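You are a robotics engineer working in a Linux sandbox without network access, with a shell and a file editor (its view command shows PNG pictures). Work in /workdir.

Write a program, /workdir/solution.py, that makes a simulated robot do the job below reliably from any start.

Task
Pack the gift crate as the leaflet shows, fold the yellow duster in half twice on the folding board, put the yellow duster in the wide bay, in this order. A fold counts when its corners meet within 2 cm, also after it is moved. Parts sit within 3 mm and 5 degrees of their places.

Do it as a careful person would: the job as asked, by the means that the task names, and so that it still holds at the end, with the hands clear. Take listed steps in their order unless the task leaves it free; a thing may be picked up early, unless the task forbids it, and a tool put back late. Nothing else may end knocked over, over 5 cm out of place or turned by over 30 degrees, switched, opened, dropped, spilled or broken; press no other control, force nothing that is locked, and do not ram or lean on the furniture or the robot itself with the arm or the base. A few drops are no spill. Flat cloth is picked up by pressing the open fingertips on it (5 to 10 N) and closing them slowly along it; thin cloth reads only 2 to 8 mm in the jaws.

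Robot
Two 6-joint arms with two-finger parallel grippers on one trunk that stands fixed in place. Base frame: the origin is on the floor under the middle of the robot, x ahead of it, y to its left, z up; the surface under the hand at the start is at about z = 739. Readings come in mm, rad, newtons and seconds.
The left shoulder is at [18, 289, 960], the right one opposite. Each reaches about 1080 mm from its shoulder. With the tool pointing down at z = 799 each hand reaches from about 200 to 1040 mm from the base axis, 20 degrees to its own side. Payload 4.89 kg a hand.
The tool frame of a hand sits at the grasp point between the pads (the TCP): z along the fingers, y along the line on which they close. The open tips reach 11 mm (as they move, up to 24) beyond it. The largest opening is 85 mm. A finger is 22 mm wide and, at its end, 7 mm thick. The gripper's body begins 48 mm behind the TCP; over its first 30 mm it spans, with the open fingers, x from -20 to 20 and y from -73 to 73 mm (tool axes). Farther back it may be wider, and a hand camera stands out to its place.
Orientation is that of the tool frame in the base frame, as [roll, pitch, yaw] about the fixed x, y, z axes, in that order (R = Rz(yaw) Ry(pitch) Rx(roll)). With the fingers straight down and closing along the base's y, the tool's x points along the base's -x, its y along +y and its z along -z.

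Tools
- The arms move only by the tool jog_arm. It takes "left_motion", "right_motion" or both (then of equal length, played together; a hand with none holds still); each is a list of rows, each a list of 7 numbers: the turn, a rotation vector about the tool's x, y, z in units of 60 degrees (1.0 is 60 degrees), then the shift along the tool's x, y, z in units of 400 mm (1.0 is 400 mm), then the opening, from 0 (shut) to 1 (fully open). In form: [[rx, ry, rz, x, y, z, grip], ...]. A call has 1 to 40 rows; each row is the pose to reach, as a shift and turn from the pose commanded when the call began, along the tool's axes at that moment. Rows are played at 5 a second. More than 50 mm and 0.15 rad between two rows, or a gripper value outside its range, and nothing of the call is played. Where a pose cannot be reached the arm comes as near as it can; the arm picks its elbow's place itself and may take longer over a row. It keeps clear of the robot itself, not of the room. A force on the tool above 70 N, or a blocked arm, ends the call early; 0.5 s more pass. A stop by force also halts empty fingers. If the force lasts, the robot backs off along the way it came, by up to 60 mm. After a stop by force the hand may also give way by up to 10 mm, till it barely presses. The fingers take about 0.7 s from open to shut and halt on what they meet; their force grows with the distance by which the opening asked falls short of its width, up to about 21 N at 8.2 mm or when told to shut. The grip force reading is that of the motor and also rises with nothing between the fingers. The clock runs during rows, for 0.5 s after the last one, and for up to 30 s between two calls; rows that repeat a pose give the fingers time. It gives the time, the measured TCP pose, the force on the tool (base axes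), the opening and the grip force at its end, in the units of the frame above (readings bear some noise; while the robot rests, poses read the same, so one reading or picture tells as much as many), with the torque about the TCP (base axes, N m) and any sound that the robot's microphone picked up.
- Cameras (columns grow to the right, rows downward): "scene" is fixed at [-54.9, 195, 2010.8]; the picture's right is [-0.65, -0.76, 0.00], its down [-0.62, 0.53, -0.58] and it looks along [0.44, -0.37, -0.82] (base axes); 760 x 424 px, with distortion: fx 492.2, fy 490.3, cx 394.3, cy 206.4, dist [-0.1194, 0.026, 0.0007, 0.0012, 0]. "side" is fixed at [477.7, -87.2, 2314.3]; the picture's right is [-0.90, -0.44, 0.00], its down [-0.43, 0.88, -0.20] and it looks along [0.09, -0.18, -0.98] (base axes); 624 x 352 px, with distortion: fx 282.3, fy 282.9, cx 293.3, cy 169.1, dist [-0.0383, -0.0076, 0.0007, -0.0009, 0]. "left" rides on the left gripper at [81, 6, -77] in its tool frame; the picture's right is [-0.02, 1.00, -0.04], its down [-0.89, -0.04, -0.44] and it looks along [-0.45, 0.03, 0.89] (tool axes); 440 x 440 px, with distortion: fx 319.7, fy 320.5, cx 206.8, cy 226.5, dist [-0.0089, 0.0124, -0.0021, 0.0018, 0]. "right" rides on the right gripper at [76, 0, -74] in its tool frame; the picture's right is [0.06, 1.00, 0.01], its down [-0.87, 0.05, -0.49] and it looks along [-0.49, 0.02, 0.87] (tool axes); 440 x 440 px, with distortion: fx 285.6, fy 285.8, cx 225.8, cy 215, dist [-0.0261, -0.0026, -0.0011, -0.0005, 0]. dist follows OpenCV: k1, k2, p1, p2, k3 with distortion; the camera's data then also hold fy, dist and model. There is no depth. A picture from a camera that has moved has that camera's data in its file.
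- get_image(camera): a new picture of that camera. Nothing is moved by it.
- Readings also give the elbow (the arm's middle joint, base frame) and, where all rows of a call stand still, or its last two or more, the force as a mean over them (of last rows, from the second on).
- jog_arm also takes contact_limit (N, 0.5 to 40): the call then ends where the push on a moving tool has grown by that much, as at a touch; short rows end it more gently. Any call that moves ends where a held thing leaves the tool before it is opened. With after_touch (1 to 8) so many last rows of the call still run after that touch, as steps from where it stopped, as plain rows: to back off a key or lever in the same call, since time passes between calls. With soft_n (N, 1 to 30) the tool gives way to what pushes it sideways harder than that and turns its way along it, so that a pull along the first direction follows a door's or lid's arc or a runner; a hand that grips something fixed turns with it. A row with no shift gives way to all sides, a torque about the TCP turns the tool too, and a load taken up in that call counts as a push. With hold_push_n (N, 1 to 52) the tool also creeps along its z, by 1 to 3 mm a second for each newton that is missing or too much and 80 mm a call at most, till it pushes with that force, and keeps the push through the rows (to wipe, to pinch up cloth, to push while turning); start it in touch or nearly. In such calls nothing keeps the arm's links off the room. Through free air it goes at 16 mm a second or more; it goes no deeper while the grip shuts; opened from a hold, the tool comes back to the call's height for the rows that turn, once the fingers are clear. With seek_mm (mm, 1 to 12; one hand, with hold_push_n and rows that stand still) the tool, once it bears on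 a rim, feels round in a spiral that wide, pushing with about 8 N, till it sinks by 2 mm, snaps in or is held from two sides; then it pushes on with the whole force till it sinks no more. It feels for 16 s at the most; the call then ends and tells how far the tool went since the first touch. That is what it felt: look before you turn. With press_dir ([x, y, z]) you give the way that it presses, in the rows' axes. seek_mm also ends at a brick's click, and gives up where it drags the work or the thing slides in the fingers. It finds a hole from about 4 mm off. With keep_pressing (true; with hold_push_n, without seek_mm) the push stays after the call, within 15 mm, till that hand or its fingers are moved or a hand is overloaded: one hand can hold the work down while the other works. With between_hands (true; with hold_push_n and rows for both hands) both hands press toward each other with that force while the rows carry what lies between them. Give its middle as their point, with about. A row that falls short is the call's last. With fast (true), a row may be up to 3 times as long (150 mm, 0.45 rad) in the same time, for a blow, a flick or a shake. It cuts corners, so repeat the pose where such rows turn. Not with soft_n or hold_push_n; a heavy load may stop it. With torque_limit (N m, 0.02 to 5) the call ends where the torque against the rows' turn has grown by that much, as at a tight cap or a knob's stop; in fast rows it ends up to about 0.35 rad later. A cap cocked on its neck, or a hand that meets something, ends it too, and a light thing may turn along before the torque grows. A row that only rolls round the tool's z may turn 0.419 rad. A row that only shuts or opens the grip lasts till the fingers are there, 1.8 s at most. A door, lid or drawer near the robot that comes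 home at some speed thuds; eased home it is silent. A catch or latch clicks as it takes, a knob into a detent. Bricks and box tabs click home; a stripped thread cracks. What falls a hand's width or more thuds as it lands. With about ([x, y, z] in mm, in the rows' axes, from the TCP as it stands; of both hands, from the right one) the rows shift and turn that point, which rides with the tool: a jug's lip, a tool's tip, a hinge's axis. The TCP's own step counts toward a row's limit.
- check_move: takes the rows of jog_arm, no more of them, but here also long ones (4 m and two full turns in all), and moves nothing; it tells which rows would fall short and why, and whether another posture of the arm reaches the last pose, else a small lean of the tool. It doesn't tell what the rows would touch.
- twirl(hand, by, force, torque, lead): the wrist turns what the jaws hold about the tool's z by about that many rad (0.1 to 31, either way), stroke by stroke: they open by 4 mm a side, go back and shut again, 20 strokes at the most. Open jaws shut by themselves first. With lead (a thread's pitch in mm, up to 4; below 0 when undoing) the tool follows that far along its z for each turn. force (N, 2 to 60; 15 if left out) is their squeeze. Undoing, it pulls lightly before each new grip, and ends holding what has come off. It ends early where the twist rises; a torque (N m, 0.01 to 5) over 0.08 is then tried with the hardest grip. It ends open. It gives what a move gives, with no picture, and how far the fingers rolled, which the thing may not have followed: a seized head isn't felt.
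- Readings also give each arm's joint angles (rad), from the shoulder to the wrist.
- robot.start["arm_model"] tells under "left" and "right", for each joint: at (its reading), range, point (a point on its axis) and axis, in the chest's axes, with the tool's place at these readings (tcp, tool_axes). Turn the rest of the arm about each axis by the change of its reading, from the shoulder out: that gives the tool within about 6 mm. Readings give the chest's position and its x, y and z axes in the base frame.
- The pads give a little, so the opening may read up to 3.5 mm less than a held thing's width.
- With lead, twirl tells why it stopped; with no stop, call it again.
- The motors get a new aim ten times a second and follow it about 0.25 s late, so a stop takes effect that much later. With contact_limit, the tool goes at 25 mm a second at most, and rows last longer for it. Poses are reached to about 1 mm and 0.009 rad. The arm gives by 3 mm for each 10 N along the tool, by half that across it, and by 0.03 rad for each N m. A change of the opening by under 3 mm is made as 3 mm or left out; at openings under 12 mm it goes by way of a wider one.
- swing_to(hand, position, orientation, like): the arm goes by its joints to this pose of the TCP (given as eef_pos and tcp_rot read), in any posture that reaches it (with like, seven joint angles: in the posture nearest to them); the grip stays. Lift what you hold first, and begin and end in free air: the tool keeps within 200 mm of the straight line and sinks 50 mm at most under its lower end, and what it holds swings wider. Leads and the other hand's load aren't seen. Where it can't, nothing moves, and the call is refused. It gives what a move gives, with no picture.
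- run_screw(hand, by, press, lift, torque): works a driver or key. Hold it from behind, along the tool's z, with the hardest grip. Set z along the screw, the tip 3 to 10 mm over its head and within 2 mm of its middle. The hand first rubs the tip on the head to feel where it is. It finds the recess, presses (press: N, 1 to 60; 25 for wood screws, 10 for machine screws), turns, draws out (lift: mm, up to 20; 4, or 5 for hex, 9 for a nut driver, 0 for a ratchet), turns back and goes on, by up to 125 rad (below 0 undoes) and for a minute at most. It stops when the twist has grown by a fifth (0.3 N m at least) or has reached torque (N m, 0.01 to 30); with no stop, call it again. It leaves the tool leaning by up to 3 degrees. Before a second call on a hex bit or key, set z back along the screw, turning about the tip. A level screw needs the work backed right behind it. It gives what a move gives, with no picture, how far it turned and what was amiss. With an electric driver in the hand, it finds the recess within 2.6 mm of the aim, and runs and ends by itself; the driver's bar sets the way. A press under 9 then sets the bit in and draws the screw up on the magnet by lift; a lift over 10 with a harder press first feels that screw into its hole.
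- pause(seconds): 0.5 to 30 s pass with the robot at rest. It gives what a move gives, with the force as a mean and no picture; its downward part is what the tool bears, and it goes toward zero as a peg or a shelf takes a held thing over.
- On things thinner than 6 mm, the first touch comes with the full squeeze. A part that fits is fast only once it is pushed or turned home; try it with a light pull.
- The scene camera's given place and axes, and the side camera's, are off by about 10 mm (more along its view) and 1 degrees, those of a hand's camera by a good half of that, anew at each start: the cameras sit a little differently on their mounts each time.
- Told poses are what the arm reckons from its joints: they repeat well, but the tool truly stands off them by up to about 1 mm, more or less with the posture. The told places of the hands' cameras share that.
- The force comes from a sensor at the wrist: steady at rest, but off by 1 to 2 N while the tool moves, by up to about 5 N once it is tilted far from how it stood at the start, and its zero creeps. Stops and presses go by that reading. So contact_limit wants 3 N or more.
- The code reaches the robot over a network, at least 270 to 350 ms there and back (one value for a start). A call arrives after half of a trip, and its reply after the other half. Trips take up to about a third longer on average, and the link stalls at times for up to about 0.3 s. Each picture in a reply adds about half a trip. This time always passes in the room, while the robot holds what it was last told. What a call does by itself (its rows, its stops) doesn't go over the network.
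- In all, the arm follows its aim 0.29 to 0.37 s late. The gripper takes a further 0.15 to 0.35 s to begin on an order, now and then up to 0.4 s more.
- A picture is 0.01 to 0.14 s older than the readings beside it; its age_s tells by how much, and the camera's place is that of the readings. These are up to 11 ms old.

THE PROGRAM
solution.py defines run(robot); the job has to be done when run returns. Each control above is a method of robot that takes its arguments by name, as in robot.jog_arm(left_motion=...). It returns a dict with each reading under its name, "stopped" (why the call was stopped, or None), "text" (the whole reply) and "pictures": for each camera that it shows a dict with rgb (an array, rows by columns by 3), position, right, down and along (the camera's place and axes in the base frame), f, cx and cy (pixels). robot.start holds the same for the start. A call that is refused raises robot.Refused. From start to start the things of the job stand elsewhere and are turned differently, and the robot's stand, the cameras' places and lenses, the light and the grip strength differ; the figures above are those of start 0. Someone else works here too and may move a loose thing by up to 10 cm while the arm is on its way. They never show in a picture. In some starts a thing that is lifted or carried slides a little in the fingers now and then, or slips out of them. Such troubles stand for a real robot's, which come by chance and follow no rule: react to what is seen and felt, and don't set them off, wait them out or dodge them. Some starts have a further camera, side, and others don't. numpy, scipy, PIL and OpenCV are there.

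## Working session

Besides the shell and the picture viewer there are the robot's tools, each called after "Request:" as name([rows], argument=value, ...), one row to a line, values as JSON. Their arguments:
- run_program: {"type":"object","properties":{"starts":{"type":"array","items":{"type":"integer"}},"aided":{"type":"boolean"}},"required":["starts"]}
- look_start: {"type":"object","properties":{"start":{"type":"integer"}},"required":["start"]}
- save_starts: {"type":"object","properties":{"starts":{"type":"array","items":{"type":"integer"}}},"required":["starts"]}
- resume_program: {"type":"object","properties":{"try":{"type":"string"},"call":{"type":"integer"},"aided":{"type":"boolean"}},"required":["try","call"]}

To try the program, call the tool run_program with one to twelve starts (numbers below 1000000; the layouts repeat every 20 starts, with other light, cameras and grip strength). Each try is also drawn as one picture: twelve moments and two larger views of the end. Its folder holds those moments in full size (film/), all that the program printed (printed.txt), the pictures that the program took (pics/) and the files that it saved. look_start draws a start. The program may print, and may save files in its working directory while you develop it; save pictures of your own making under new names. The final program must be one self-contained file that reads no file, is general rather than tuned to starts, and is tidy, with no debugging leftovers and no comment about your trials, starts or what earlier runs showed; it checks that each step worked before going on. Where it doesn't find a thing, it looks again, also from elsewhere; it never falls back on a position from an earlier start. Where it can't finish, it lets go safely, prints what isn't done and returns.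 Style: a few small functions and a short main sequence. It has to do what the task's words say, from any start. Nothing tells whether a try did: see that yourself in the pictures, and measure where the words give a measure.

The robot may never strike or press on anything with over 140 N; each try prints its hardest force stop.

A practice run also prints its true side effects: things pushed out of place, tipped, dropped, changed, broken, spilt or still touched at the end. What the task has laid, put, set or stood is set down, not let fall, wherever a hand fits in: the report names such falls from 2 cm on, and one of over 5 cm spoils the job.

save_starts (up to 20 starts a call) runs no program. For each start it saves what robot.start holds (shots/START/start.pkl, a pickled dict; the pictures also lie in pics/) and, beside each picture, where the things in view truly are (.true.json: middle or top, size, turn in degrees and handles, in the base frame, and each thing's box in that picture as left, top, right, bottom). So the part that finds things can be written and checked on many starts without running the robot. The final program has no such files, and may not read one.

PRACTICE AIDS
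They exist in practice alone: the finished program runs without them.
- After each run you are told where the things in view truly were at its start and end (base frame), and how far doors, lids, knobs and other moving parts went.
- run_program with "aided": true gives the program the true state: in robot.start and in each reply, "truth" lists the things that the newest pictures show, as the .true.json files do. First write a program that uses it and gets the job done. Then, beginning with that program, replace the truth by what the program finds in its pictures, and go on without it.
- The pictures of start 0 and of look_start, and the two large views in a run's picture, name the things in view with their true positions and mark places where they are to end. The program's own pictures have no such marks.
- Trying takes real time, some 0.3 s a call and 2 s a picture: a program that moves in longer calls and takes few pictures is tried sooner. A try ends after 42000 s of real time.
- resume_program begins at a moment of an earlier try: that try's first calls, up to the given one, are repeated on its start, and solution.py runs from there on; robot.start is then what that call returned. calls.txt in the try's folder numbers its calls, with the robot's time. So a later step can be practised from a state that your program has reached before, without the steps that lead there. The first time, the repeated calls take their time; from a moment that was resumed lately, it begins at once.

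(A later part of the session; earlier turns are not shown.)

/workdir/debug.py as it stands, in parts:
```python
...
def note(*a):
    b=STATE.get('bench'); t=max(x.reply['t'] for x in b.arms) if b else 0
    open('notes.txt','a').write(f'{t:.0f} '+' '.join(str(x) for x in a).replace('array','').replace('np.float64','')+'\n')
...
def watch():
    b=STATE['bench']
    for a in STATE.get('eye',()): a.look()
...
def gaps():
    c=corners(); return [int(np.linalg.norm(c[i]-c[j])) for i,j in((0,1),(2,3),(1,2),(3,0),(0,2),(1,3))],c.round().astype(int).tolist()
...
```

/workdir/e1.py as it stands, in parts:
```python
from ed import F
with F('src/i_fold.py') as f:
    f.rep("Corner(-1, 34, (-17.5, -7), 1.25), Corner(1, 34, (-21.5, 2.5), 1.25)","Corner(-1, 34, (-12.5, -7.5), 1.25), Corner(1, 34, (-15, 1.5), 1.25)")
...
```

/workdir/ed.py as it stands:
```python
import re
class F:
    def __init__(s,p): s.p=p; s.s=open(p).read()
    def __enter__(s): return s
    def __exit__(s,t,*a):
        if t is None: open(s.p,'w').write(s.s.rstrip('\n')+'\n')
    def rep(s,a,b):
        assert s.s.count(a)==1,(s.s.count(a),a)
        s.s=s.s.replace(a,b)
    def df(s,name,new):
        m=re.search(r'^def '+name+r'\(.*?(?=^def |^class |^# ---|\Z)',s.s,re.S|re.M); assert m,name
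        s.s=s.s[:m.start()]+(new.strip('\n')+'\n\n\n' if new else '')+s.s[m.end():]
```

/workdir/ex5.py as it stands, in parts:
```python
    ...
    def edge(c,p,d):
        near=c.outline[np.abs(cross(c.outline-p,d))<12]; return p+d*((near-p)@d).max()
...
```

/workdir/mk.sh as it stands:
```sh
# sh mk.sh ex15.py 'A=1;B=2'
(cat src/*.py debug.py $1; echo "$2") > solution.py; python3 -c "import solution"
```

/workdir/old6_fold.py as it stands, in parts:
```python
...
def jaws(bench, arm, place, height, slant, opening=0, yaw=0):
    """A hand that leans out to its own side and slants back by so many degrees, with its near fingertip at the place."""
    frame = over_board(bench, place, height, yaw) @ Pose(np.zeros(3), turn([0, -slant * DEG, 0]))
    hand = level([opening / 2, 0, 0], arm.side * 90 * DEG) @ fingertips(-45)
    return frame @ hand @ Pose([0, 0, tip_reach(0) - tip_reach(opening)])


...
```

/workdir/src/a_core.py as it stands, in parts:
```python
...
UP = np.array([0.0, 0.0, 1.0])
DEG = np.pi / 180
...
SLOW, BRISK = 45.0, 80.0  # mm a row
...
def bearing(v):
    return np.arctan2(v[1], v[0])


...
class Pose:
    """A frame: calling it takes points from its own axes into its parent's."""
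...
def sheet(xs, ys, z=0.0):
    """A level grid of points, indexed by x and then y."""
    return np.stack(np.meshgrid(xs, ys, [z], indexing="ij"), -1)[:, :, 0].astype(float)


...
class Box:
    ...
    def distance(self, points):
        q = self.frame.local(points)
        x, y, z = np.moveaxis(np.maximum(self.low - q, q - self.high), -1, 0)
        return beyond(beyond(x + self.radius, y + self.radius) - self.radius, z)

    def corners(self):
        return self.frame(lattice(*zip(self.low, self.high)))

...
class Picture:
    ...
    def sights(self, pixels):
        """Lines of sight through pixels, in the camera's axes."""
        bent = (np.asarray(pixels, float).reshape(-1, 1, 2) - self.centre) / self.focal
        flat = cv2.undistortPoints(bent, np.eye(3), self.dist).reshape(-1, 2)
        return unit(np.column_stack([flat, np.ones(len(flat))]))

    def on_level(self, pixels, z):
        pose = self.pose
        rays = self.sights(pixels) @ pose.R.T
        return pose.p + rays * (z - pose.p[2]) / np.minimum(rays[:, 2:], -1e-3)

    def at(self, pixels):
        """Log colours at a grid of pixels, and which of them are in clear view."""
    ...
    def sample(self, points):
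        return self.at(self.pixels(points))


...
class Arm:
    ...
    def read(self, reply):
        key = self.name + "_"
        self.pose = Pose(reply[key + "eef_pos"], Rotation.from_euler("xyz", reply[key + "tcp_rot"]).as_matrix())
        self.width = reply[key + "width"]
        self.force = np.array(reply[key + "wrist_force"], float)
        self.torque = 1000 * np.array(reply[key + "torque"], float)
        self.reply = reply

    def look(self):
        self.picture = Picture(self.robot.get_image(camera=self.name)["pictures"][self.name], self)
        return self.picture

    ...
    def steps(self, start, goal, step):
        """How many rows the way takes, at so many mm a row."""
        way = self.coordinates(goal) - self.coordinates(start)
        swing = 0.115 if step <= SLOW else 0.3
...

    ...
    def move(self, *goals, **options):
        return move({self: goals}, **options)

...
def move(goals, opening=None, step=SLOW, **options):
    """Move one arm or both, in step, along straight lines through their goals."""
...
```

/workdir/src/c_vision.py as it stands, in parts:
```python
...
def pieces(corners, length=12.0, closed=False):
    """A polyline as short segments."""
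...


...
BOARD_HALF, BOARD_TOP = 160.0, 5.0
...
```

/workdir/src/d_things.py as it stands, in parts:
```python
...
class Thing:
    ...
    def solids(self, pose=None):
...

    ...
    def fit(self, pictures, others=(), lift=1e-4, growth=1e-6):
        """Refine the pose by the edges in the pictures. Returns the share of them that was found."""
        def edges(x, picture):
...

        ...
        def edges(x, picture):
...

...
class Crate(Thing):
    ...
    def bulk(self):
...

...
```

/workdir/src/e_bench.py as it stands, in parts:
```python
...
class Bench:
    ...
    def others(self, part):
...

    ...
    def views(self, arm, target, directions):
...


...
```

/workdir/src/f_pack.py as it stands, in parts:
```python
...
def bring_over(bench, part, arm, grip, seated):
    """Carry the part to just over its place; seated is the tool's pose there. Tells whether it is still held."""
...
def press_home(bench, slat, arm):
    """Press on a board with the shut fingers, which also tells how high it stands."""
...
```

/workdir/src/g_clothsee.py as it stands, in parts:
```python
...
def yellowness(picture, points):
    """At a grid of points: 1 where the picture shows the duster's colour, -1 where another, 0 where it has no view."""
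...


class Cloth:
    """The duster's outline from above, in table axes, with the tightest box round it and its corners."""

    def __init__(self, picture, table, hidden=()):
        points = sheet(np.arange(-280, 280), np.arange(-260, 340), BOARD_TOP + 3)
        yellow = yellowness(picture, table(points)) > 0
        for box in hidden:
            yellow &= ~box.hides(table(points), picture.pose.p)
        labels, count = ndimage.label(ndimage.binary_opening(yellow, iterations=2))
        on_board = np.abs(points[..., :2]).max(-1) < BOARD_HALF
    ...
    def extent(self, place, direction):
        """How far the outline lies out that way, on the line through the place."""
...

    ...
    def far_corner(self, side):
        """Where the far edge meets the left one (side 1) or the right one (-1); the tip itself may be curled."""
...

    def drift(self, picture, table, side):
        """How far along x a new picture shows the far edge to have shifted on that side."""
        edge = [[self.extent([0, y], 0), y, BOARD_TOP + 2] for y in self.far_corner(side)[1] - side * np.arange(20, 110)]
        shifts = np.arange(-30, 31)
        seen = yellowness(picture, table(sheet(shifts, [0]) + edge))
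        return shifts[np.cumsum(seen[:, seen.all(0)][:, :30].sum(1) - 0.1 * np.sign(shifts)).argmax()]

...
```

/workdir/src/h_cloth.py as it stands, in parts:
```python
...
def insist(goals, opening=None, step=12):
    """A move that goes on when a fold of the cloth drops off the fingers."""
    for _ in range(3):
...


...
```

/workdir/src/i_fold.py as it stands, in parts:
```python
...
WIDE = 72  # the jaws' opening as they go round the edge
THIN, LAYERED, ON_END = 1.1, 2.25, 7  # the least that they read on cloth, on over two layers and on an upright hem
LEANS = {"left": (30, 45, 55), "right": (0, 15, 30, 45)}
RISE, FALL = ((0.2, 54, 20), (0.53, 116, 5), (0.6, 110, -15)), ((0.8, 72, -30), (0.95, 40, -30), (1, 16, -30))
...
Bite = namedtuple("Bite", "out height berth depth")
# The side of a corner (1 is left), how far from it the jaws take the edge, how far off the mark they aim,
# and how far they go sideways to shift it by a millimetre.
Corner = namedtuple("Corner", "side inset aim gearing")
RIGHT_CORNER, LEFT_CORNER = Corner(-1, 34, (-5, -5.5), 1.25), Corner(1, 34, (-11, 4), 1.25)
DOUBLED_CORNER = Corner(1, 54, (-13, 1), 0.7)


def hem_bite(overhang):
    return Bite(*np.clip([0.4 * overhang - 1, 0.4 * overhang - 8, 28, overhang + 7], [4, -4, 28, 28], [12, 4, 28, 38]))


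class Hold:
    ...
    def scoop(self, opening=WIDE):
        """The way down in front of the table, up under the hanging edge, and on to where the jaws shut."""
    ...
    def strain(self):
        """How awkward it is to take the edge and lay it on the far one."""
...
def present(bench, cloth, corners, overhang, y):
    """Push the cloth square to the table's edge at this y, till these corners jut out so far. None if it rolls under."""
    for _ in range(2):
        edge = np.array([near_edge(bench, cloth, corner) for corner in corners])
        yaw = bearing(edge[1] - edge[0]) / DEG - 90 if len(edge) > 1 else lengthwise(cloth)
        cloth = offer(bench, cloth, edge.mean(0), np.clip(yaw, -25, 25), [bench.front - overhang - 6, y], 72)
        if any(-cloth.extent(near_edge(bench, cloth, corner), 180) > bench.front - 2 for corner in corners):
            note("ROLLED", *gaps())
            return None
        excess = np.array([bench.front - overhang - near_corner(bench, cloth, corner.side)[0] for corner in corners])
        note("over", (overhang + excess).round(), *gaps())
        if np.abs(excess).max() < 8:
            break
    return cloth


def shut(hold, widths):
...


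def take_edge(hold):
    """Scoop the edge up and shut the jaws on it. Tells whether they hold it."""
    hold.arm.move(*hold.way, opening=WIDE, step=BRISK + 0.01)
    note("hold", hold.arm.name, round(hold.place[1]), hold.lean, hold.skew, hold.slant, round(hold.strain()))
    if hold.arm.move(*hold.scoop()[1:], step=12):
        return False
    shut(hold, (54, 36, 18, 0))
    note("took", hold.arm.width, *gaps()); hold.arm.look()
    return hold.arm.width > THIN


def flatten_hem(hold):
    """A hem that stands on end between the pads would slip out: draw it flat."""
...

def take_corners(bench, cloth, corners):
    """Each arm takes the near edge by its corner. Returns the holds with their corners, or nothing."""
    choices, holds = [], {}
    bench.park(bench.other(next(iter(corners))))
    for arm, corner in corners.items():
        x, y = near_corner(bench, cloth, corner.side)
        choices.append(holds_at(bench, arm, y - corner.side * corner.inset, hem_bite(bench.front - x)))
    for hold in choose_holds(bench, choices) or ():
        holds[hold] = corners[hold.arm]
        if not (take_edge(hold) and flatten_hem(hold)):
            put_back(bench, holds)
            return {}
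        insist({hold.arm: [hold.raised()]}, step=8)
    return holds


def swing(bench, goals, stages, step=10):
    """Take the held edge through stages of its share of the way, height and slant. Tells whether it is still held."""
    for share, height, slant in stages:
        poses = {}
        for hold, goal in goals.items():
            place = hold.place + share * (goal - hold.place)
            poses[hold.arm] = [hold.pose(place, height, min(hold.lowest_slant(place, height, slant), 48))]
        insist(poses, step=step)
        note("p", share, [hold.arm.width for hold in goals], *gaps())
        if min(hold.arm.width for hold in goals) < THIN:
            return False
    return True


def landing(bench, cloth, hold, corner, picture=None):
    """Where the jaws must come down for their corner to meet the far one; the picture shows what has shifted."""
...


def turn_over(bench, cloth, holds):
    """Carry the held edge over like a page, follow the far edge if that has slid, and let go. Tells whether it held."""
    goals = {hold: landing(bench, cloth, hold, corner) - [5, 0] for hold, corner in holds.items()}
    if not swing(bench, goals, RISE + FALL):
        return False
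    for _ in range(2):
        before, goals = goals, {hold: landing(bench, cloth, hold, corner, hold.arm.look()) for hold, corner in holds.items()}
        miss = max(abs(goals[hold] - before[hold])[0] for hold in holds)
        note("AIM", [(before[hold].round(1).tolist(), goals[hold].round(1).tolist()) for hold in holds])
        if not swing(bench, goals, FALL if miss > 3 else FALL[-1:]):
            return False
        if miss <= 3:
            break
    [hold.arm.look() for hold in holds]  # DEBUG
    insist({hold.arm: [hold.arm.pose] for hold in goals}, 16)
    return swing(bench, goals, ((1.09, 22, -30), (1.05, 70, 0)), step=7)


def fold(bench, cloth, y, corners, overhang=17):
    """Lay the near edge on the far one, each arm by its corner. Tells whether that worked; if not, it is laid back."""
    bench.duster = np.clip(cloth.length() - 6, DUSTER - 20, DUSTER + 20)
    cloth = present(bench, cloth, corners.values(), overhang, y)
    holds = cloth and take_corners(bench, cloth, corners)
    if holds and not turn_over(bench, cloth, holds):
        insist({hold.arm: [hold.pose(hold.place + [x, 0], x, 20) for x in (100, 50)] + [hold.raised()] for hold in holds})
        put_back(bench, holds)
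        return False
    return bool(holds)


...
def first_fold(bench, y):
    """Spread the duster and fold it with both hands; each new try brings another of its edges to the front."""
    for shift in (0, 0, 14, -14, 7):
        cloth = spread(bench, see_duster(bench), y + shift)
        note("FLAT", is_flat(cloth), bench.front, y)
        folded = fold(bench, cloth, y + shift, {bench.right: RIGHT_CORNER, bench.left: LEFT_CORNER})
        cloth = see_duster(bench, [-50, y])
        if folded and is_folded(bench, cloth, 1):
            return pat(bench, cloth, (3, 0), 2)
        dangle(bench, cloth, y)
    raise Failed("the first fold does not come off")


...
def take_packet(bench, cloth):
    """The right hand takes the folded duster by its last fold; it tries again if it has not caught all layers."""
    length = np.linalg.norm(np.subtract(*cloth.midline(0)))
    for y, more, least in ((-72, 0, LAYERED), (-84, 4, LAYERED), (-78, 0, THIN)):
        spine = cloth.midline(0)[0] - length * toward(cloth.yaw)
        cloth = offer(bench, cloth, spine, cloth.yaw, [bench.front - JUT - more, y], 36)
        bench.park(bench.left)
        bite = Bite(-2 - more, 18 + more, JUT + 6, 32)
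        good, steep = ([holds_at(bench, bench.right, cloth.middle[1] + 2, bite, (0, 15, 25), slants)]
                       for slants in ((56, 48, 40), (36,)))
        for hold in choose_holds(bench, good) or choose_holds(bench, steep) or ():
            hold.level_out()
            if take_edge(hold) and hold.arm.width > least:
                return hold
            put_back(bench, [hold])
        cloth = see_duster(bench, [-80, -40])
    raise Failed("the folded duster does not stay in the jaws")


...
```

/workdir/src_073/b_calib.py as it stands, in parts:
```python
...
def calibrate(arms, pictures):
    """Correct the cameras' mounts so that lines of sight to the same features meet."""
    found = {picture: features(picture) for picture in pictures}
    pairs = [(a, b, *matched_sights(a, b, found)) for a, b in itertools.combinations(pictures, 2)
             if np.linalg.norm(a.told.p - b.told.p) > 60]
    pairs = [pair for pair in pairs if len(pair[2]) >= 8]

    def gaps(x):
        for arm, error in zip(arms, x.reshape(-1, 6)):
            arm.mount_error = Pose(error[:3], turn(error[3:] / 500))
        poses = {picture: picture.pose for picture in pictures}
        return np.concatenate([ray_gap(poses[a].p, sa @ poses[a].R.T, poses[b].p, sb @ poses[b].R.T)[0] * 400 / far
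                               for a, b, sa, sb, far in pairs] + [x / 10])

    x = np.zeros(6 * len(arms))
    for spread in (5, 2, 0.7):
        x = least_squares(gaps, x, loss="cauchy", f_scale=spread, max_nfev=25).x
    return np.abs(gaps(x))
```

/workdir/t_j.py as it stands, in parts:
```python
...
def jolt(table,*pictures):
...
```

```bash
cd /workdir && python3 - <<'E'
from ed import F
with F('src/g_clothsee.py') as f:
    f.rep('''class Cloth:
''','''def jolt(pictures, table):
    """How far the cloth has jumped before the last of three pictures that the hand took at even steps."""
    points = table(sheet(np.arange(-150, 40), np.arange(-160, 200), BOARD_TOP + 3))
    shades = [np.uint8(np.exp(picture.sample(points)[0][..., 0]) - 11.5) for picture in pictures]
    seen = np.all([yellowness(picture, points) > 0 for picture in pictures], 0)
    back, forth = (cv2.DISOpticalFlow_create(2).calc(shades[1], shade, None)[seen] for shade in shades[::2])
    return np.linalg.norm(np.median(back + forth, 0)) if seen.any() else 0


class Cloth:
''')
with F('src/i_fold.py') as f:
    f.rep('''THIN, LAYERED, ON_END = 1.1, 2.25, 7  # the least that they read on cloth, on over two layers and on an upright hem
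''','''THIN, DOUBLE, LAYERED, ON_END = 1.1, 1.75, 2.25, 7  # the least they read on one layer, two, more and an upright hem
''')
    f.rep('''# and how far they go sideways to shift it by a millimetre.
Corner = namedtuple("Corner", "side inset aim gearing")
RIGHT_CORNER, LEFT_CORNER = Corner(-1, 34, (-5, -5.5), 1.25), Corner(1, 34, (-11, 4), 1.25)
DOUBLED_CORNER = Corner(1, 54, (-13, 1), 0.7)''','''# how far they go sideways to shift it by a millimetre, and the least that they read on it.
Corner = namedtuple("Corner", "side inset aim gearing least")
RIGHT_CORNER, LEFT_CORNER = Corner(-1, 34, (-5, -5.5), 1.25, THIN), Corner(1, 34, (-11, 4), 1.25, THIN)
DOUBLED_CORNER = Corner(1, 54, (-13, 1), 0.7, DOUBLE)''')
    f.df('hem_bite','''def hem_bite(overhang):
    out, height, depth = np.clip([0.4 * overhang - 1, 0.4 * overhang - 8, overhang + 7], [4, -4, 28], [12, 4, 38])
    return Bite(out, height, 28, depth)
''')
    f.df('take_edge','''def take_edge(hold, least, leeway=np.inf):
    """Scoop the edge up and shut the jaws. Tells whether they hold it and have moved the cloth by under the leeway."""
    arm, pictures = hold.arm, []
    arm.move(*hold.way, opening=WIDE, step=BRISK + 0.01)
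    note("hold", hold.arm.name, round(hold.place[1]), hold.lean, hold.skew, hold.slant, round(hold.strain()))
    if arm.move(*hold.scoop()[1:], step=12):
        return False
    for widths in ([54, 36], [18], [0]):
        shut(hold, widths)
        pictures.append(arm.look())
    note("took", hold.arm.width, *gaps())
    note("jolt", round(jolt(pictures, hold.bench.table), 1))
    return arm.width > least and jolt(pictures, hold.bench.table) < leeway
''')
    f.rep('def take_corners(bench, cloth, corners):','def take_corners(bench, cloth, corners, leeway):')
    f.rep('if not (take_edge(hold) and flatten_hem(hold)):','if not (take_edge(hold, holds[hold].least, leeway) and flatten_hem(hold)):')
    f.rep('def fold(bench, cloth, y, corners, overhang=17):','def fold(bench, cloth, y, corners, overhang=18, leeway=np.inf):')
    f.rep('take_corners(bench, cloth, corners)\n','take_corners(bench, cloth, corners, leeway)\n')
    f.rep('''    for shift in (0, 0, 14, -14, 7):''','''    for shift, leeway in ((0, 4), (0, 4), (14, 4), (-14, 6), (7, 8), (0, np.inf), (-7, np.inf)):''')
    f.rep('bench.left: LEFT_CORNER})','bench.left: LEFT_CORNER}, leeway=leeway)')
    f.rep('if take_edge(hold) and hold.arm.width > least:','if take_edge(hold, least):')
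    f.rep("yaw = bearing(edge[1] - edge[0]) / DEG - 90 if","yaw = bearing(edge[1] - edge[0]) / DEG - 90.8 if")
E
cat > t_fl.py <<'E'
import sys,glob,re,ast,numpy as np
def C(l): return np.array(ast.literal_eval(l[l.rindex('[['):]))
R=[]
for r in sys.argv[1:]:
  for d in sorted(glob.glob(f'runs/{r}_start*')):
    L=open(d+'/notes.txt').read().split('\n')
    i1=[i for i,l in enumerate(L) if 'FOLD1' in l]
    if not i1: continue
    M=L[:i1[0]]; io=max(i for i,l in enumerate(M) if ' over ' in l); iF=max(i for i,l in enumerate(M) if 'FLAT' in l)
    c0=C(M[io]); c1=C(L[i1[0]]); far=sorted(np.argsort(-c0[:,0])[:2],key=lambda k:c0[k,1]); near=sorted(np.argsort(c0[:,0])[:2],key=lambda k:c0[k,1])
    yank=np.linalg.norm((C([l for l in M if ' took ' in l][-1])-c0)[far,:2],axis=1).max()
    if yank>=7: continue
    s=[l for l in M[:io] if ' see ' in l][-1]; sides=np.array(s[s.rindex('[')+1:-1].split(),int)
    E=(c1[near]-c1[far])[:,:2]
    R.append((np.linalg.norm(E,axis=1).max(),d.split('start')[1],sides,int(np.linalg.norm(np.subtract(*c0[near]))),int(np.linalg.norm(np.subtract(*c0[far]))),E.T.ravel(),c0[near,2],c0[far,2]))
R.sort(key=lambda r:-r[0])
for r in R[:12]: print(round(r[0]),*r[1:])
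S=np.array([[*r[2],r[3],r[4]] for r in R[12:]]); print(S.mean(0).round(),S.std(0).round(),S.min(0))
E
python3 t_fl.py 077 078 079 081 083 090
```

```text
27 1009 [257 256 253 235] 258 254 [ -6   9  -2 -25] [2 1] [6 6]
22 1001 [262 252 244 260] 254 258 [-8 21 -9 -7] [-10   0] [7 7]
19 176 [248 243 238 244] 249 241 [  6 -19  -1   4] [-17 -21] [5 0]
19 149 [257 244 241 259] 238 255 [ 19 -13   1   0] [-10   3] [6 0]
18 149 [257 242 239 258] 238 254 [18 -9 -2 -2] [-13   2] [6 0]
17 147 [262 246 248 252] 250 252 [-17  -2  -4  -6] [-9 -7] [6 6]
15 149 [251 250 261 261] 254 258 [-15  -5   1   6] [-3 -2] [4 8]
13 1003 [259 254 239 264] 250 260 [  0 -13   0  -1] [-9 -4] [7 0]
12 180 [255 259 237 252] 254 252 [-12   3  -1   4] [-11   8] [14  7]
12 158 [240 249 248 253] 254 252 [-11   4   4   4] [  2 -15] [7 3]
12 149 [247 251 264 259] 255 255 [-9 11 -5  4] [-1 -4] [5 9]
12 185 [262 250 235 268] 245 261 [  0  -6  -3 -10] [-11  -1] [9 6]
[255. 251. 248. 253. 255. 254.] [7. 5. 7. 6. 5. 5.] [234 234 237 233 236 241]
```

```bash
cd /workdir && cat > strip.py <<'E'
"""python3 strip.py : builds final.py from src/*.py without development hooks."""
import ast,glob,re,collections
src=''.join(open(f).read() for f in sorted(glob.glob('src/*.py')))
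lines=src.split('\n'); drop=set()
for n in ast.walk(ast.parse(src)):
    if isinstance(n,ast.Expr) and isinstance(n.value,ast.Call) and getattr(n.value.func,'id','') in('note','watch'):
        assert lines[n.lineno-1].strip().startswith(('note(','watch(')),lines[n.lineno-1]
        rest=lines[n.end_lineno-1][n.end_col_offset:]
        assert not rest or re.fullmatch(r'; [\w.]+\.look\(\)',rest),lines[n.end_lineno-1]
        drop|=set(range(n.lineno-1,n.end_lineno))
out='\n'.join(l for i,l in enumerate(lines) if i not in drop and not l.endswith('# DEBUG'))
open('final.py','w').write(out); tree=ast.parse(out)
for i,l in enumerate(out.split('\n')):
    if len(l)>120: print('long',i+1,len(l),l.strip()[:70])
words=collections.Counter(re.findall(r'[A-Za-z_]\w*',re.sub(r'""".*?"""|#[^\n]*','',out,flags=re.S)))
import builtins
defined=set(dir(builtins))
for n in ast.walk(tree):
    if isinstance(n,(ast.FunctionDef,ast.ClassDef)):
        defined.add(n.name)
        if words[n.name]<2 and not n.name.startswith('__'): print('unused',n.name)
    if isinstance(n,ast.Name) and isinstance(n.ctx,ast.Store):
        defined.add(n.id)
        if words[n.id]<2: print('unused name',n.id)
    if isinstance(n,ast.Attribute) and isinstance(n.ctx,ast.Store) and not any(isinstance(m,ast.Attribute) and m.attr==n.attr and isinstance(m.ctx,ast.Load) for m in ast.walk(tree)): print('unread attr',n.attr)
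    if isinstance(n,ast.arg): defined.add(n.arg)
    if isinstance(n,ast.alias):
        defined.add(n.asname or n.name)
        if words[n.asname or n.name]<2: print('unused import',n.name)
    if isinstance(n,ast.FunctionDef):
        loads={m.id for m in ast.walk(n) if isinstance(m,ast.Name) and isinstance(m.ctx,ast.Load)}
        for m in ast.walk(n):
            name=m.id if isinstance(m,ast.Name) and isinstance(m.ctx,ast.Store) else m.arg if isinstance(m,ast.arg) else None
            if name and name not in loads and name not in('_','self'): print('unused local',n.name,name)
print('undefined',{n.id for n in ast.walk(tree) if isinstance(n,ast.Name)}-defined, len(out.split('\n')),'lines')
E
python3 strip.py; grep -n -A16 "^class Thing" src/d_things.py; grep -n "DEBUG" src/*.py | cut -c1-150
```

```text
long 110 121 return np.concatenate([np.linspace(a, b, 2 + int(np.linalg.norm(b - a)
long 577 144 the lowest point that fingertips may reach on it, its width there, and
long 718 123 self.wires = np.vstack([pieces(self.top[side] - z * UP, 20) for side i
long 1326 129 layers.append(total[..., :12] / np.maximum(total[..., 12:], [0.6 * len
long 1365 125 for count, shake in ((2000, 3), (1000, 3), (500, 2), (500, 2), (300, 2
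long 1374 126 return [(scores[i], Pose(places[i], turns[i])) for i in np.argsort(-sc
long 1397 122 raised = min(bench.crate.bulk().distance(foot + 10 * UP), bench.rack.s
long 1448 123 costs = [abs(other.p[0]) / 10 + 50 * other.R[2, 2] + 30 * min(other.R[
long 1619 121 edge = [[self.extent([0, y], 0), y, BOARD_TOP + 2] for y in self.far_c
long 1930 121 """Push the cloth square to the table's edge at this y, till these cor
long 2020 125 before, goals = goals, {hold: landing(bench, cloth, hold, corner, hold
long 2036 122 insist({hold.arm: [hold.pose(hold.place + [x, 0], x, 20) for x in (100
unused local confirm share
unused local bring_over grip
unused local press_home bench
unused local swing bench
unused on_level
unused local edges eye
unused local edges eye
unused local edges eye
undefined {'trouble'} 2210 lines
44:class Thing:
45-    """An upright thing. Its measures hold for scale 1, in a frame under the middle of its foot.
46-
47-    Each kind gives rims (its level outlines), patches (points, their shade, and the leeway of that),
48-    blocks (the arguments of Boxes; so many of them are hollow) and edges(eye). A part also gives its height,
49-    the lowest point that fingertips may reach on it, its width there, and the turns in degrees at which it can be gripped and at which it fits.
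50-    """
51-    pose, last_place, scale, patches, bands, hollow, one_way = None, None, 1.0, (), (), 0, False
52-
53-    @property
54-    def flips(self):
55-        """The ways in which it fills much the same space."""
56-        return [AS_IS, UPSIDE_DOWN] + [END_FOR_END, BOTH_WAYS] * self.one_way
57-
58-    def lose(self, place):
59-        self.pose, self.last_place = None, place
60-
src/i_fold.py:263:    [hold.arm.look() for hold in holds]  # DEBUG
src/j_main.py:44:        keep(bench)  # DEBUG
```

```bash
cd /workdir; for n in 110 718 1326 1365 1374 1397 1448; do sed -n "${n}p" final.py; done; python3 - <<'E'
import ast
s=open('final.py').read()
for n in ast.walk(ast.parse(s)):
    if isinstance(n,ast.FunctionDef) and n.name in('confirm','bring_over'): print(ast.get_source_segment(s,n))
E
grep -n -E "press_home\(|bring_over\(|calibrate\(|bands|\.wires|\.skins|pinches" src/*.py | cut -c1-210; grep -n -B1 -A1 "share" src/f_pack.py | grep note | cut -c1-200
```

```text
    return np.concatenate([np.linspace(a, b, 2 + int(np.linalg.norm(b - a) / 35)) for a, b in zip(corners, corners[1:])])
        self.wires = np.vstack([pieces(self.top[side] - z * UP, 20) for side in ([0, 1], [2, 3]) for z in (0, self.height)]
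            layers.append(total[..., :12] / np.maximum(total[..., 12:], [0.6 * len(pictures), 1]).repeat([9, 3], -1).astype('f'))
        for count, shake in ((2000, 3), (1000, 3), (500, 2), (500, 2), (300, 2), (300, 1.5), (200, 1), (100, 1), (100, 0.5)):
        return [(scores[i], Pose(places[i], turns[i])) for i in np.argsort(-scores) if scores[i] == scores[near[i]].max()][:3]
        raised = min(bench.crate.bulk().distance(foot + 10 * UP), bench.rack.solids()[0].distance(foot + 10 * UP) - 5) < 0
    costs = [abs(other.p[0]) / 10 + 50 * other.R[2, 2] + 30 * min(other.R[:, 2] @ grip.R[:, 2], 0) ** 2 for other in grips]
def confirm(bench, part, pictures):
    """Refine a part's pose in close pictures. Tells whether it is still there."""
    before = part.pose
    score = part.spot(pictures, part.pose, (10, 10), [0] if isinstance(part, Round) else range(-6, 7))
    share = part.fit(pictures, bench.others(part), lift=0.3 if len(pictures) > 1 else 1e-4)
    if score < FAINT_MATCH:
        part.lose(before.p)
    return part.pose is not None
def bring_over(bench, part, arm, grip, seated):
    """Carry the part to just over its place; seated is the tool's pose there. Tells whether it is still held."""
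    high, low = carrying_height(part), part.scale * (Crate.RIM - Crate.FLOOR + 20) * UP
    aside, sightings = [25 * (seated.p[0] < 0), 0, 0], 0  # keeps the crate's front in view
    for _ in range(6):
        end = bench.crate.pose @ (seated + aside)
        if not carry(bench, part, arm, end + low if sightings else bench.aloft(end, high), high):
            return False
        steady = track_crate(bench, arm, arm.look(), leeway=0 if isinstance(part, Slat) else 2.5)
        sightings = sightings + 1 if steady else 0
        if sightings == 2:
            arm.move(*[bench.crate.pose @ seated + low] * 3, step=10)
            return still_held(bench, part, arm)
    raise Failed("the crate does not keep still")
src/b_calib.py:35:def calibrate(arms, pictures):
src/d_things.py:51:    pose, last_place, scale, patches, bands, hollow, one_way = None, None, 1.0, (), (), 0, False
src/d_things.py:96:            for points, weight in self.bands:
src/d_things.py:119:        shapes = {picture: np.vstack([self.edges(pose.local(picture.pose.p) / self.scale), self.wires])
src/d_things.py:188:        self.skins = [(lattice(np.linspace(-0.42, 0.42, 5) * length, [-2, 2], [5, 34]), face_colour)]
src/d_things.py:190:        self.wires = np.vstack([pieces(self.top[side] - z * UP, 20) for side in ([0, 1], [2, 3]) for z in (0, self.height)]
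src/d_things.py:193:        self.pinches = [([x, 0, self.height / 2], [roll + over, 0, 0], width, cost + abs(x) / 25)
src/d_things.py:231:        self.wires = np.vstack([pieces(hoop, closed=True) for hoop in hoops])
src/d_things.py:233:        self.skins = [(np.vstack([ring(radius - 1, z, 8) for z in zs]), colour) for zs, colour in zip(heights, colours)]
src/d_things.py:234:        self.pinches = [([0, 0, z], [0, 0, angle], 2 * r, abs(z - 25) / 12)
src/d_things.py:253:    bands = [(pieces(rectangle(half, half, 57.5), 1, closed=True)[:, 0], weight)
src/d_things.py:258:    pinches = [([0, 0, z], [0, 0, angle], 37 + z / 7, abs(z - 25) / 12) for angle in turns for z in (12, 25, 45)]
src/f_pack.py:47:    calibrate(bench.arms, pictures + rack + goods)
src/f_pack.py:310:def bring_over(bench, part, arm, grip, seated):
src/f_pack.py:327:def press_home(bench, slat, arm):
src/f_pack.py:341:        press_home(bench, part, arm)
src/f_pack.py:360:    if not (pick_up(bench, part, arm, grip) and bring_over(bench, part, arm, grip, seated)):
src/f_stray.py:45:        cells, weights, outside = read(part.wires.mean(1))
src/f_stray.py:46:        run = np.float32(unit(part.wires[:, 1] - part.wires[:, 0]) @ turns.swapaxes(1, 2))
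src/f_stray.py:50:        spots = np.array([[point, colour] for points, colour, *_ in [*part.patches, *part.skins]
src/f_stray.py:62:        wires = part.scale * part.wires[random.integers(len(part.wires), size=count)]
src/f_stray.py:136:    for (point, axes, width, cost), pitch, past in itertools.product(part.pinches, range(0, 360, 15), (3, 9)):
88:    note("confirm", "%.2f %.2f" % (score, share), before.local(part.pose.p).round(1), err(part))
111:    note("crate", "%.2f" % share, before.local(crate.pose.p).round(1), err(crate))
```

```bash
cd /workdir && sed -n 188,192p src/d_things.py; sed -n 10,22p src/f_stray.py; sed -n 56,72p src/f_stray.py; grep -n -B2 -A2 "raised = min\|    costs = \[abs(other" src/f_stray.py; sed -n 94,100p src/d_things.py; sed -n 327,337p src/f_pack.py
```

```text
        self.skins = [(lattice(np.linspace(-0.42, 0.42, 5) * length, [-2, 2], [5, 34]), face_colour)]
        self.blocks = [(self.top[2] * [1, 1, 0], self.top[0])]
        self.wires = np.vstack([pieces(self.top[side] - z * UP, 20) for side in ([0, 1], [2, 3]) for z in (0, self.height)]
                               + [pieces([corner, corner * [1, 1, 0]], 8) for corner in self.top])
        ways = [(0, self.width, 0)] + [(90 + off, self.height, abs(off) / 2.5) for off in range(-30, 31, 15)]
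    run = cv2.GaussianBlur(run, (0, 0), 0.7) - 0.7 * cv2.GaussianBlur(run, (0, 0), 4)
    slopes = (np.indices(xx.shape[::-1]).T - picture.centre) / picture.focal
    onto = picture.pose.R.T[:2] - slopes[..., None] * picture.pose.R[:, 2]
    tensors = onto.swapaxes(2, 3) @ run.reshape(*xx.shape, 2, 2) @ onto
    return np.float32(np.concatenate([tensors.reshape(*xx.shape, 9), shade(picture.tone - picture.owner.grey)], -1))


class Scan:
    """The edges in space that several pictures agree on, less those of the known things, and the mean shades."""
    CELL, HALF, HEIGHT = 2.0, 220, 110

    def __init__(self, pictures, middle, known, furniture):
        ground = middle + sheet(*[np.arange(-self.HALF, self.HALF, self.CELL)] * 2)
    def guesses(self, part, random, count):
        """Poses that lay one of the part's edges along one that was seen."""
        strength = np.linalg.norm(self.cells[..., :9], axis=-1)
        index = np.argwhere(strength > np.maximum(0.4, 0.85 * ndimage.maximum_filter(strength, 3)))
        index = index[random.integers(len(index), size=count)]
        seen = np.linalg.eigh(self.cells[tuple(index.T)][:, :9].reshape(-1, 3, 3))[1][..., 2]
        wires = part.scale * part.wires[random.integers(len(part.wires), size=count)]
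        turns = Rotation.from_quat(random.normal(size=(count, 4)))
        run = turns.apply(unit(wires[:, 1] - wires[:, 0]))
        turns = Rotation.from_rotvec(np.pi * unit(run + seen)) * turns
        return turns.as_matrix(), self.origin + self.CELL * index - turns.apply(wires.mean(1))

    def find(self, part):
        """The likeliest poses of the part: many guesses are shaken, and the better ones are kept."""
        random = np.random.default_rng(0)
        turns, places = self.guesses(part, random, 200000)
        scores = np.concatenate([self.match(part, *some) for some in zip(np.split(turns, 40), np.split(places, 40))])
104-    floors = bench.crate.pose.p[2] + np.array([0, part.scale * Crate.FLOOR])
105-    if pose.R[2, 2] > np.cos(20 * DEG) and np.abs(floors - foot[2]).min() < 3.5:
106:        raised = min(bench.crate.bulk().distance(foot + 10 * UP), bench.rack.solids()[0].distance(foot + 10 * UP) - 5) < 0
107-        part.pose = level([*foot[:2], floors[int(raised)]], pose.yaw)
108-        if confirm(bench, part, pictures) and isinstance(part, Slat):
--
157-             for angle in part.grip_turns for x in shifts for pitch in range(-30, 31, 15)]
158-    gaps = [clearance(other, part.scale * part.width + 26, holder, -other.R[:, 2]) for other in grips]
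159:    costs = [abs(other.p[0]) / 10 + 50 * other.R[2, 2] + 30 * min(other.R[:, 2] @ grip.R[:, 2], 0) ** 2 for other in grips]
160-    return grips[np.argmax(np.minimum(gaps, 14) - costs)]
161-
                miss = (gather(layers[points[0, 2]][..., 2:], points @ to_cells) - colour) / leeway
                score = score - 0.05 * np.minimum((miss ** 2).sum(-1), 12)
            for points, weight in self.bands:
                score = score + weight * gather(layers[points[0, 2]][..., 2], points @ to_cells)
            if score.max() > best:
                best, self.scale = score.max(), scale
                self.pose = area @ level(grid.reshape(-1, 3)[score.argmax()], yaw * DEG)
def press_home(bench, slat, arm):
    """Press on a board with the shut fingers, which also tells how high it stands."""
    top = slat.pose(slat.scale * np.array([slat.hold[0], 0, slat.height]))
    lowest = arm.pose([np.clip(-110 * arm.pose.R[2, 0], -11, 11), 0, tip_reach(0)])
    over, touching = arm.pose, arm.pose + (top - lowest)
    arm.move(over, opening=0)
    slat.pose = slat.pose + touch_down(arm, touching, 8) * UP
    arm.move(over)
    arm.move(over, opening=FULL_OPENING)
```

```bash
cd /workdir && python3 - <<'E'
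from ed import F
import re
with F('src/a_core.py') as f:
    f.rep('''    return np.concatenate([np.linspace(a, b, 2 + int(np.linalg.norm(b - a) / 35)) for a, b in zip(corners, corners[1:])])''','''    return np.vstack([np.linspace(a, b, 2 + int(np.linalg.norm(b - a) / 35)) for a, b in zip(corners, corners[1:])])''')
    f.rep('''    def on_level(self, pixels, z):
        pose = self.pose
        rays = self.sights(pixels) @ pose.R.T
        return pose.p + rays * (z - pose.p[2]) / np.minimum(rays[:, 2:], -1e-3)

''','')
with F('src/b_calib.py') as f: f.rep('    return np.abs(gaps(x))\n','')
with F('src/d_things.py') as f:
    f.rep('''    Each kind gives rims (its level outlines), patches (points, their shade, and the leeway of that),
    blocks (the arguments of Boxes; so many of them are hollow) and edges(eye). A part also gives its height,
    the lowest point that fingertips may reach on it, its width there, and the turns in degrees at which it can be gripped and at which it fits.
''','''    Each kind gives rims (its level outlines), patches (points, their shade and the leeway of that), bands (points
    and the weight of their brightness), blocks (the arguments of Boxes; so many of them are hollow) and edges(eye).
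    A part also gives its height, the lowest point that fingertips may reach on it, its width there, and the turns
    in degrees at which it can be gripped and at which it fits. Should it fall over, it is found by its wires
    (all its edges) and skins (points on its sides and their shade), and taken by one of its pinches
    (a point, the jaws' axes, its width there and a cost).
''')
    f.rep('''        self.wires = np.vstack([pieces(self.top[side] - z * UP, 20) for side in ([0, 1], [2, 3]) for z in (0, self.height)]
                               + [pieces([corner, corner * [1, 1, 0]], 8) for corner in self.top])''','''        lengths = [pieces(self.top[side] - z * UP, 20) for side in ([0, 1], [2, 3]) for z in (0, self.height)]
        self.wires = np.vstack(lengths + [pieces([corner, corner * [1, 1, 0]], 8) for corner in self.top])''')
with F('src/f_stray.py') as f:
    f.rep('''            layers.append(total[..., :12] / np.maximum(total[..., 12:], [0.6 * len(pictures), 1]).repeat([9, 3], -1).astype('f'))''','''            views = np.float32(np.maximum(total[..., 12:], [0.6 * len(pictures), 1]))
            layers.append(total[..., :12] / views.repeat([9, 3], -1))''')
    f.rep('''in ((2000, 3), (1000, 3), (500, 2), (500, 2), (300, 2), (300, 1.5), (200, 1), (100, 1), (100, 0.5)):''','''in zip((2000, 1000, 500, 500, 300, 300, 200, 100, 100), (3, 3, 2, 2, 2, 1.5, 1, 1, 0.5)):''')
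    f.rep('''        return [(scores[i], Pose(places[i], turns[i])) for i in np.argsort(-scores) if scores[i] == scores[near[i]].max()][:3]''','''        peaks = [i for i in np.argsort(-scores) if scores[i] == scores[near[i]].max()]
        return [(scores[i], Pose(places[i], turns[i])) for i in peaks[:3]]''')
    f.rep('''        raised = min(bench.crate.bulk().distance(foot + 10 * UP), bench.rack.solids()[0].distance(foot + 10 * UP) - 5) < 0
''','''        low = foot + 10 * UP
        raised = bench.crate.bulk().distance(low) < 0 or bench.rack.solids()[0].distance(low) < 5
''')
    f.rep('''min(other.R[:, 2] @ grip.R[:, 2], 0) ** 2 for other in grips]''','''min(other.R[:, 2] @ grip.R[:, 2], 0) ** 2
             for other in grips]''')
with F('src/f_pack.py') as f:
    f.rep('    share = part.fit(pictures, bench.others(part), lift=0.3 if','    part.fit(pictures, bench.others(part), lift=0.3 if')
    f.rep('note("confirm", "%.2f %.2f" % (score, share)','note("confirm", "%.2f %.2f" % (score, 0)')
    f.rep('def bring_over(bench, part, arm, grip, seated)','def bring_over(bench, part, arm, seated)')
    f.rep('bring_over(bench, part, arm, grip, seated))','bring_over(bench, part, arm, seated))')
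    f.rep('def press_home(bench, slat, arm)','def press_home(slat, arm)')
    f.rep('press_home(bench, part, arm)','press_home(part, arm)')
with F('src/g_clothsee.py') as f:
    f.rep('''        edge = [[self.extent([0, y], 0), y, BOARD_TOP + 2] for y in self.far_corner(side)[1] - side * np.arange(20, 110)]
        shifts = np.arange(-30, 31)
''','''        ys, shifts = self.far_corner(side)[1] - side * np.arange(20, 110), np.arange(-30, 31)
        edge = [[self.extent([0, y], 0), y, BOARD_TOP + 2] for y in ys]
''')
s=open('src/i_fold.py').read().replace('swing(bench, goals','swing(goals'); open('src/i_fold.py','w').write(s)
with F('src/i_fold.py') as f:
    f.rep('''Push the cloth square to the table's edge at this y, till these corners jut out so far. None if it rolls under.''','''Push the cloth square to the table's edge at y, till these corners jut out so far. None if it rolls under.''')
    f.rep('''        before, goals = goals, {hold: landing(bench, cloth, hold, corner, hold.arm.look()) for hold, corner in holds.items()}''','''        before = goals
        goals = {hold: landing(bench, cloth, hold, corner, hold.arm.look()) for hold, corner in holds.items()}''')
    f.rep('''        insist({hold.arm: [hold.pose(hold.place + [x, 0], x, 20) for x in (100, 50)] + [hold.raised()] for hold in holds})''','''        insist({hold.arm: [hold.pose(hold.place + [x, 0], x, 20) for x in (100, 50)] + [hold.raised()]
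                for hold in holds})''')
E
python3 strip.py; cat ex25.py; sh mk.sh ex25.py ''
```

```text
unused local edges eye
unused local edges eye
unused local edges eye
undefined {'trouble'} 2213 lines

run=guarded(run)
```

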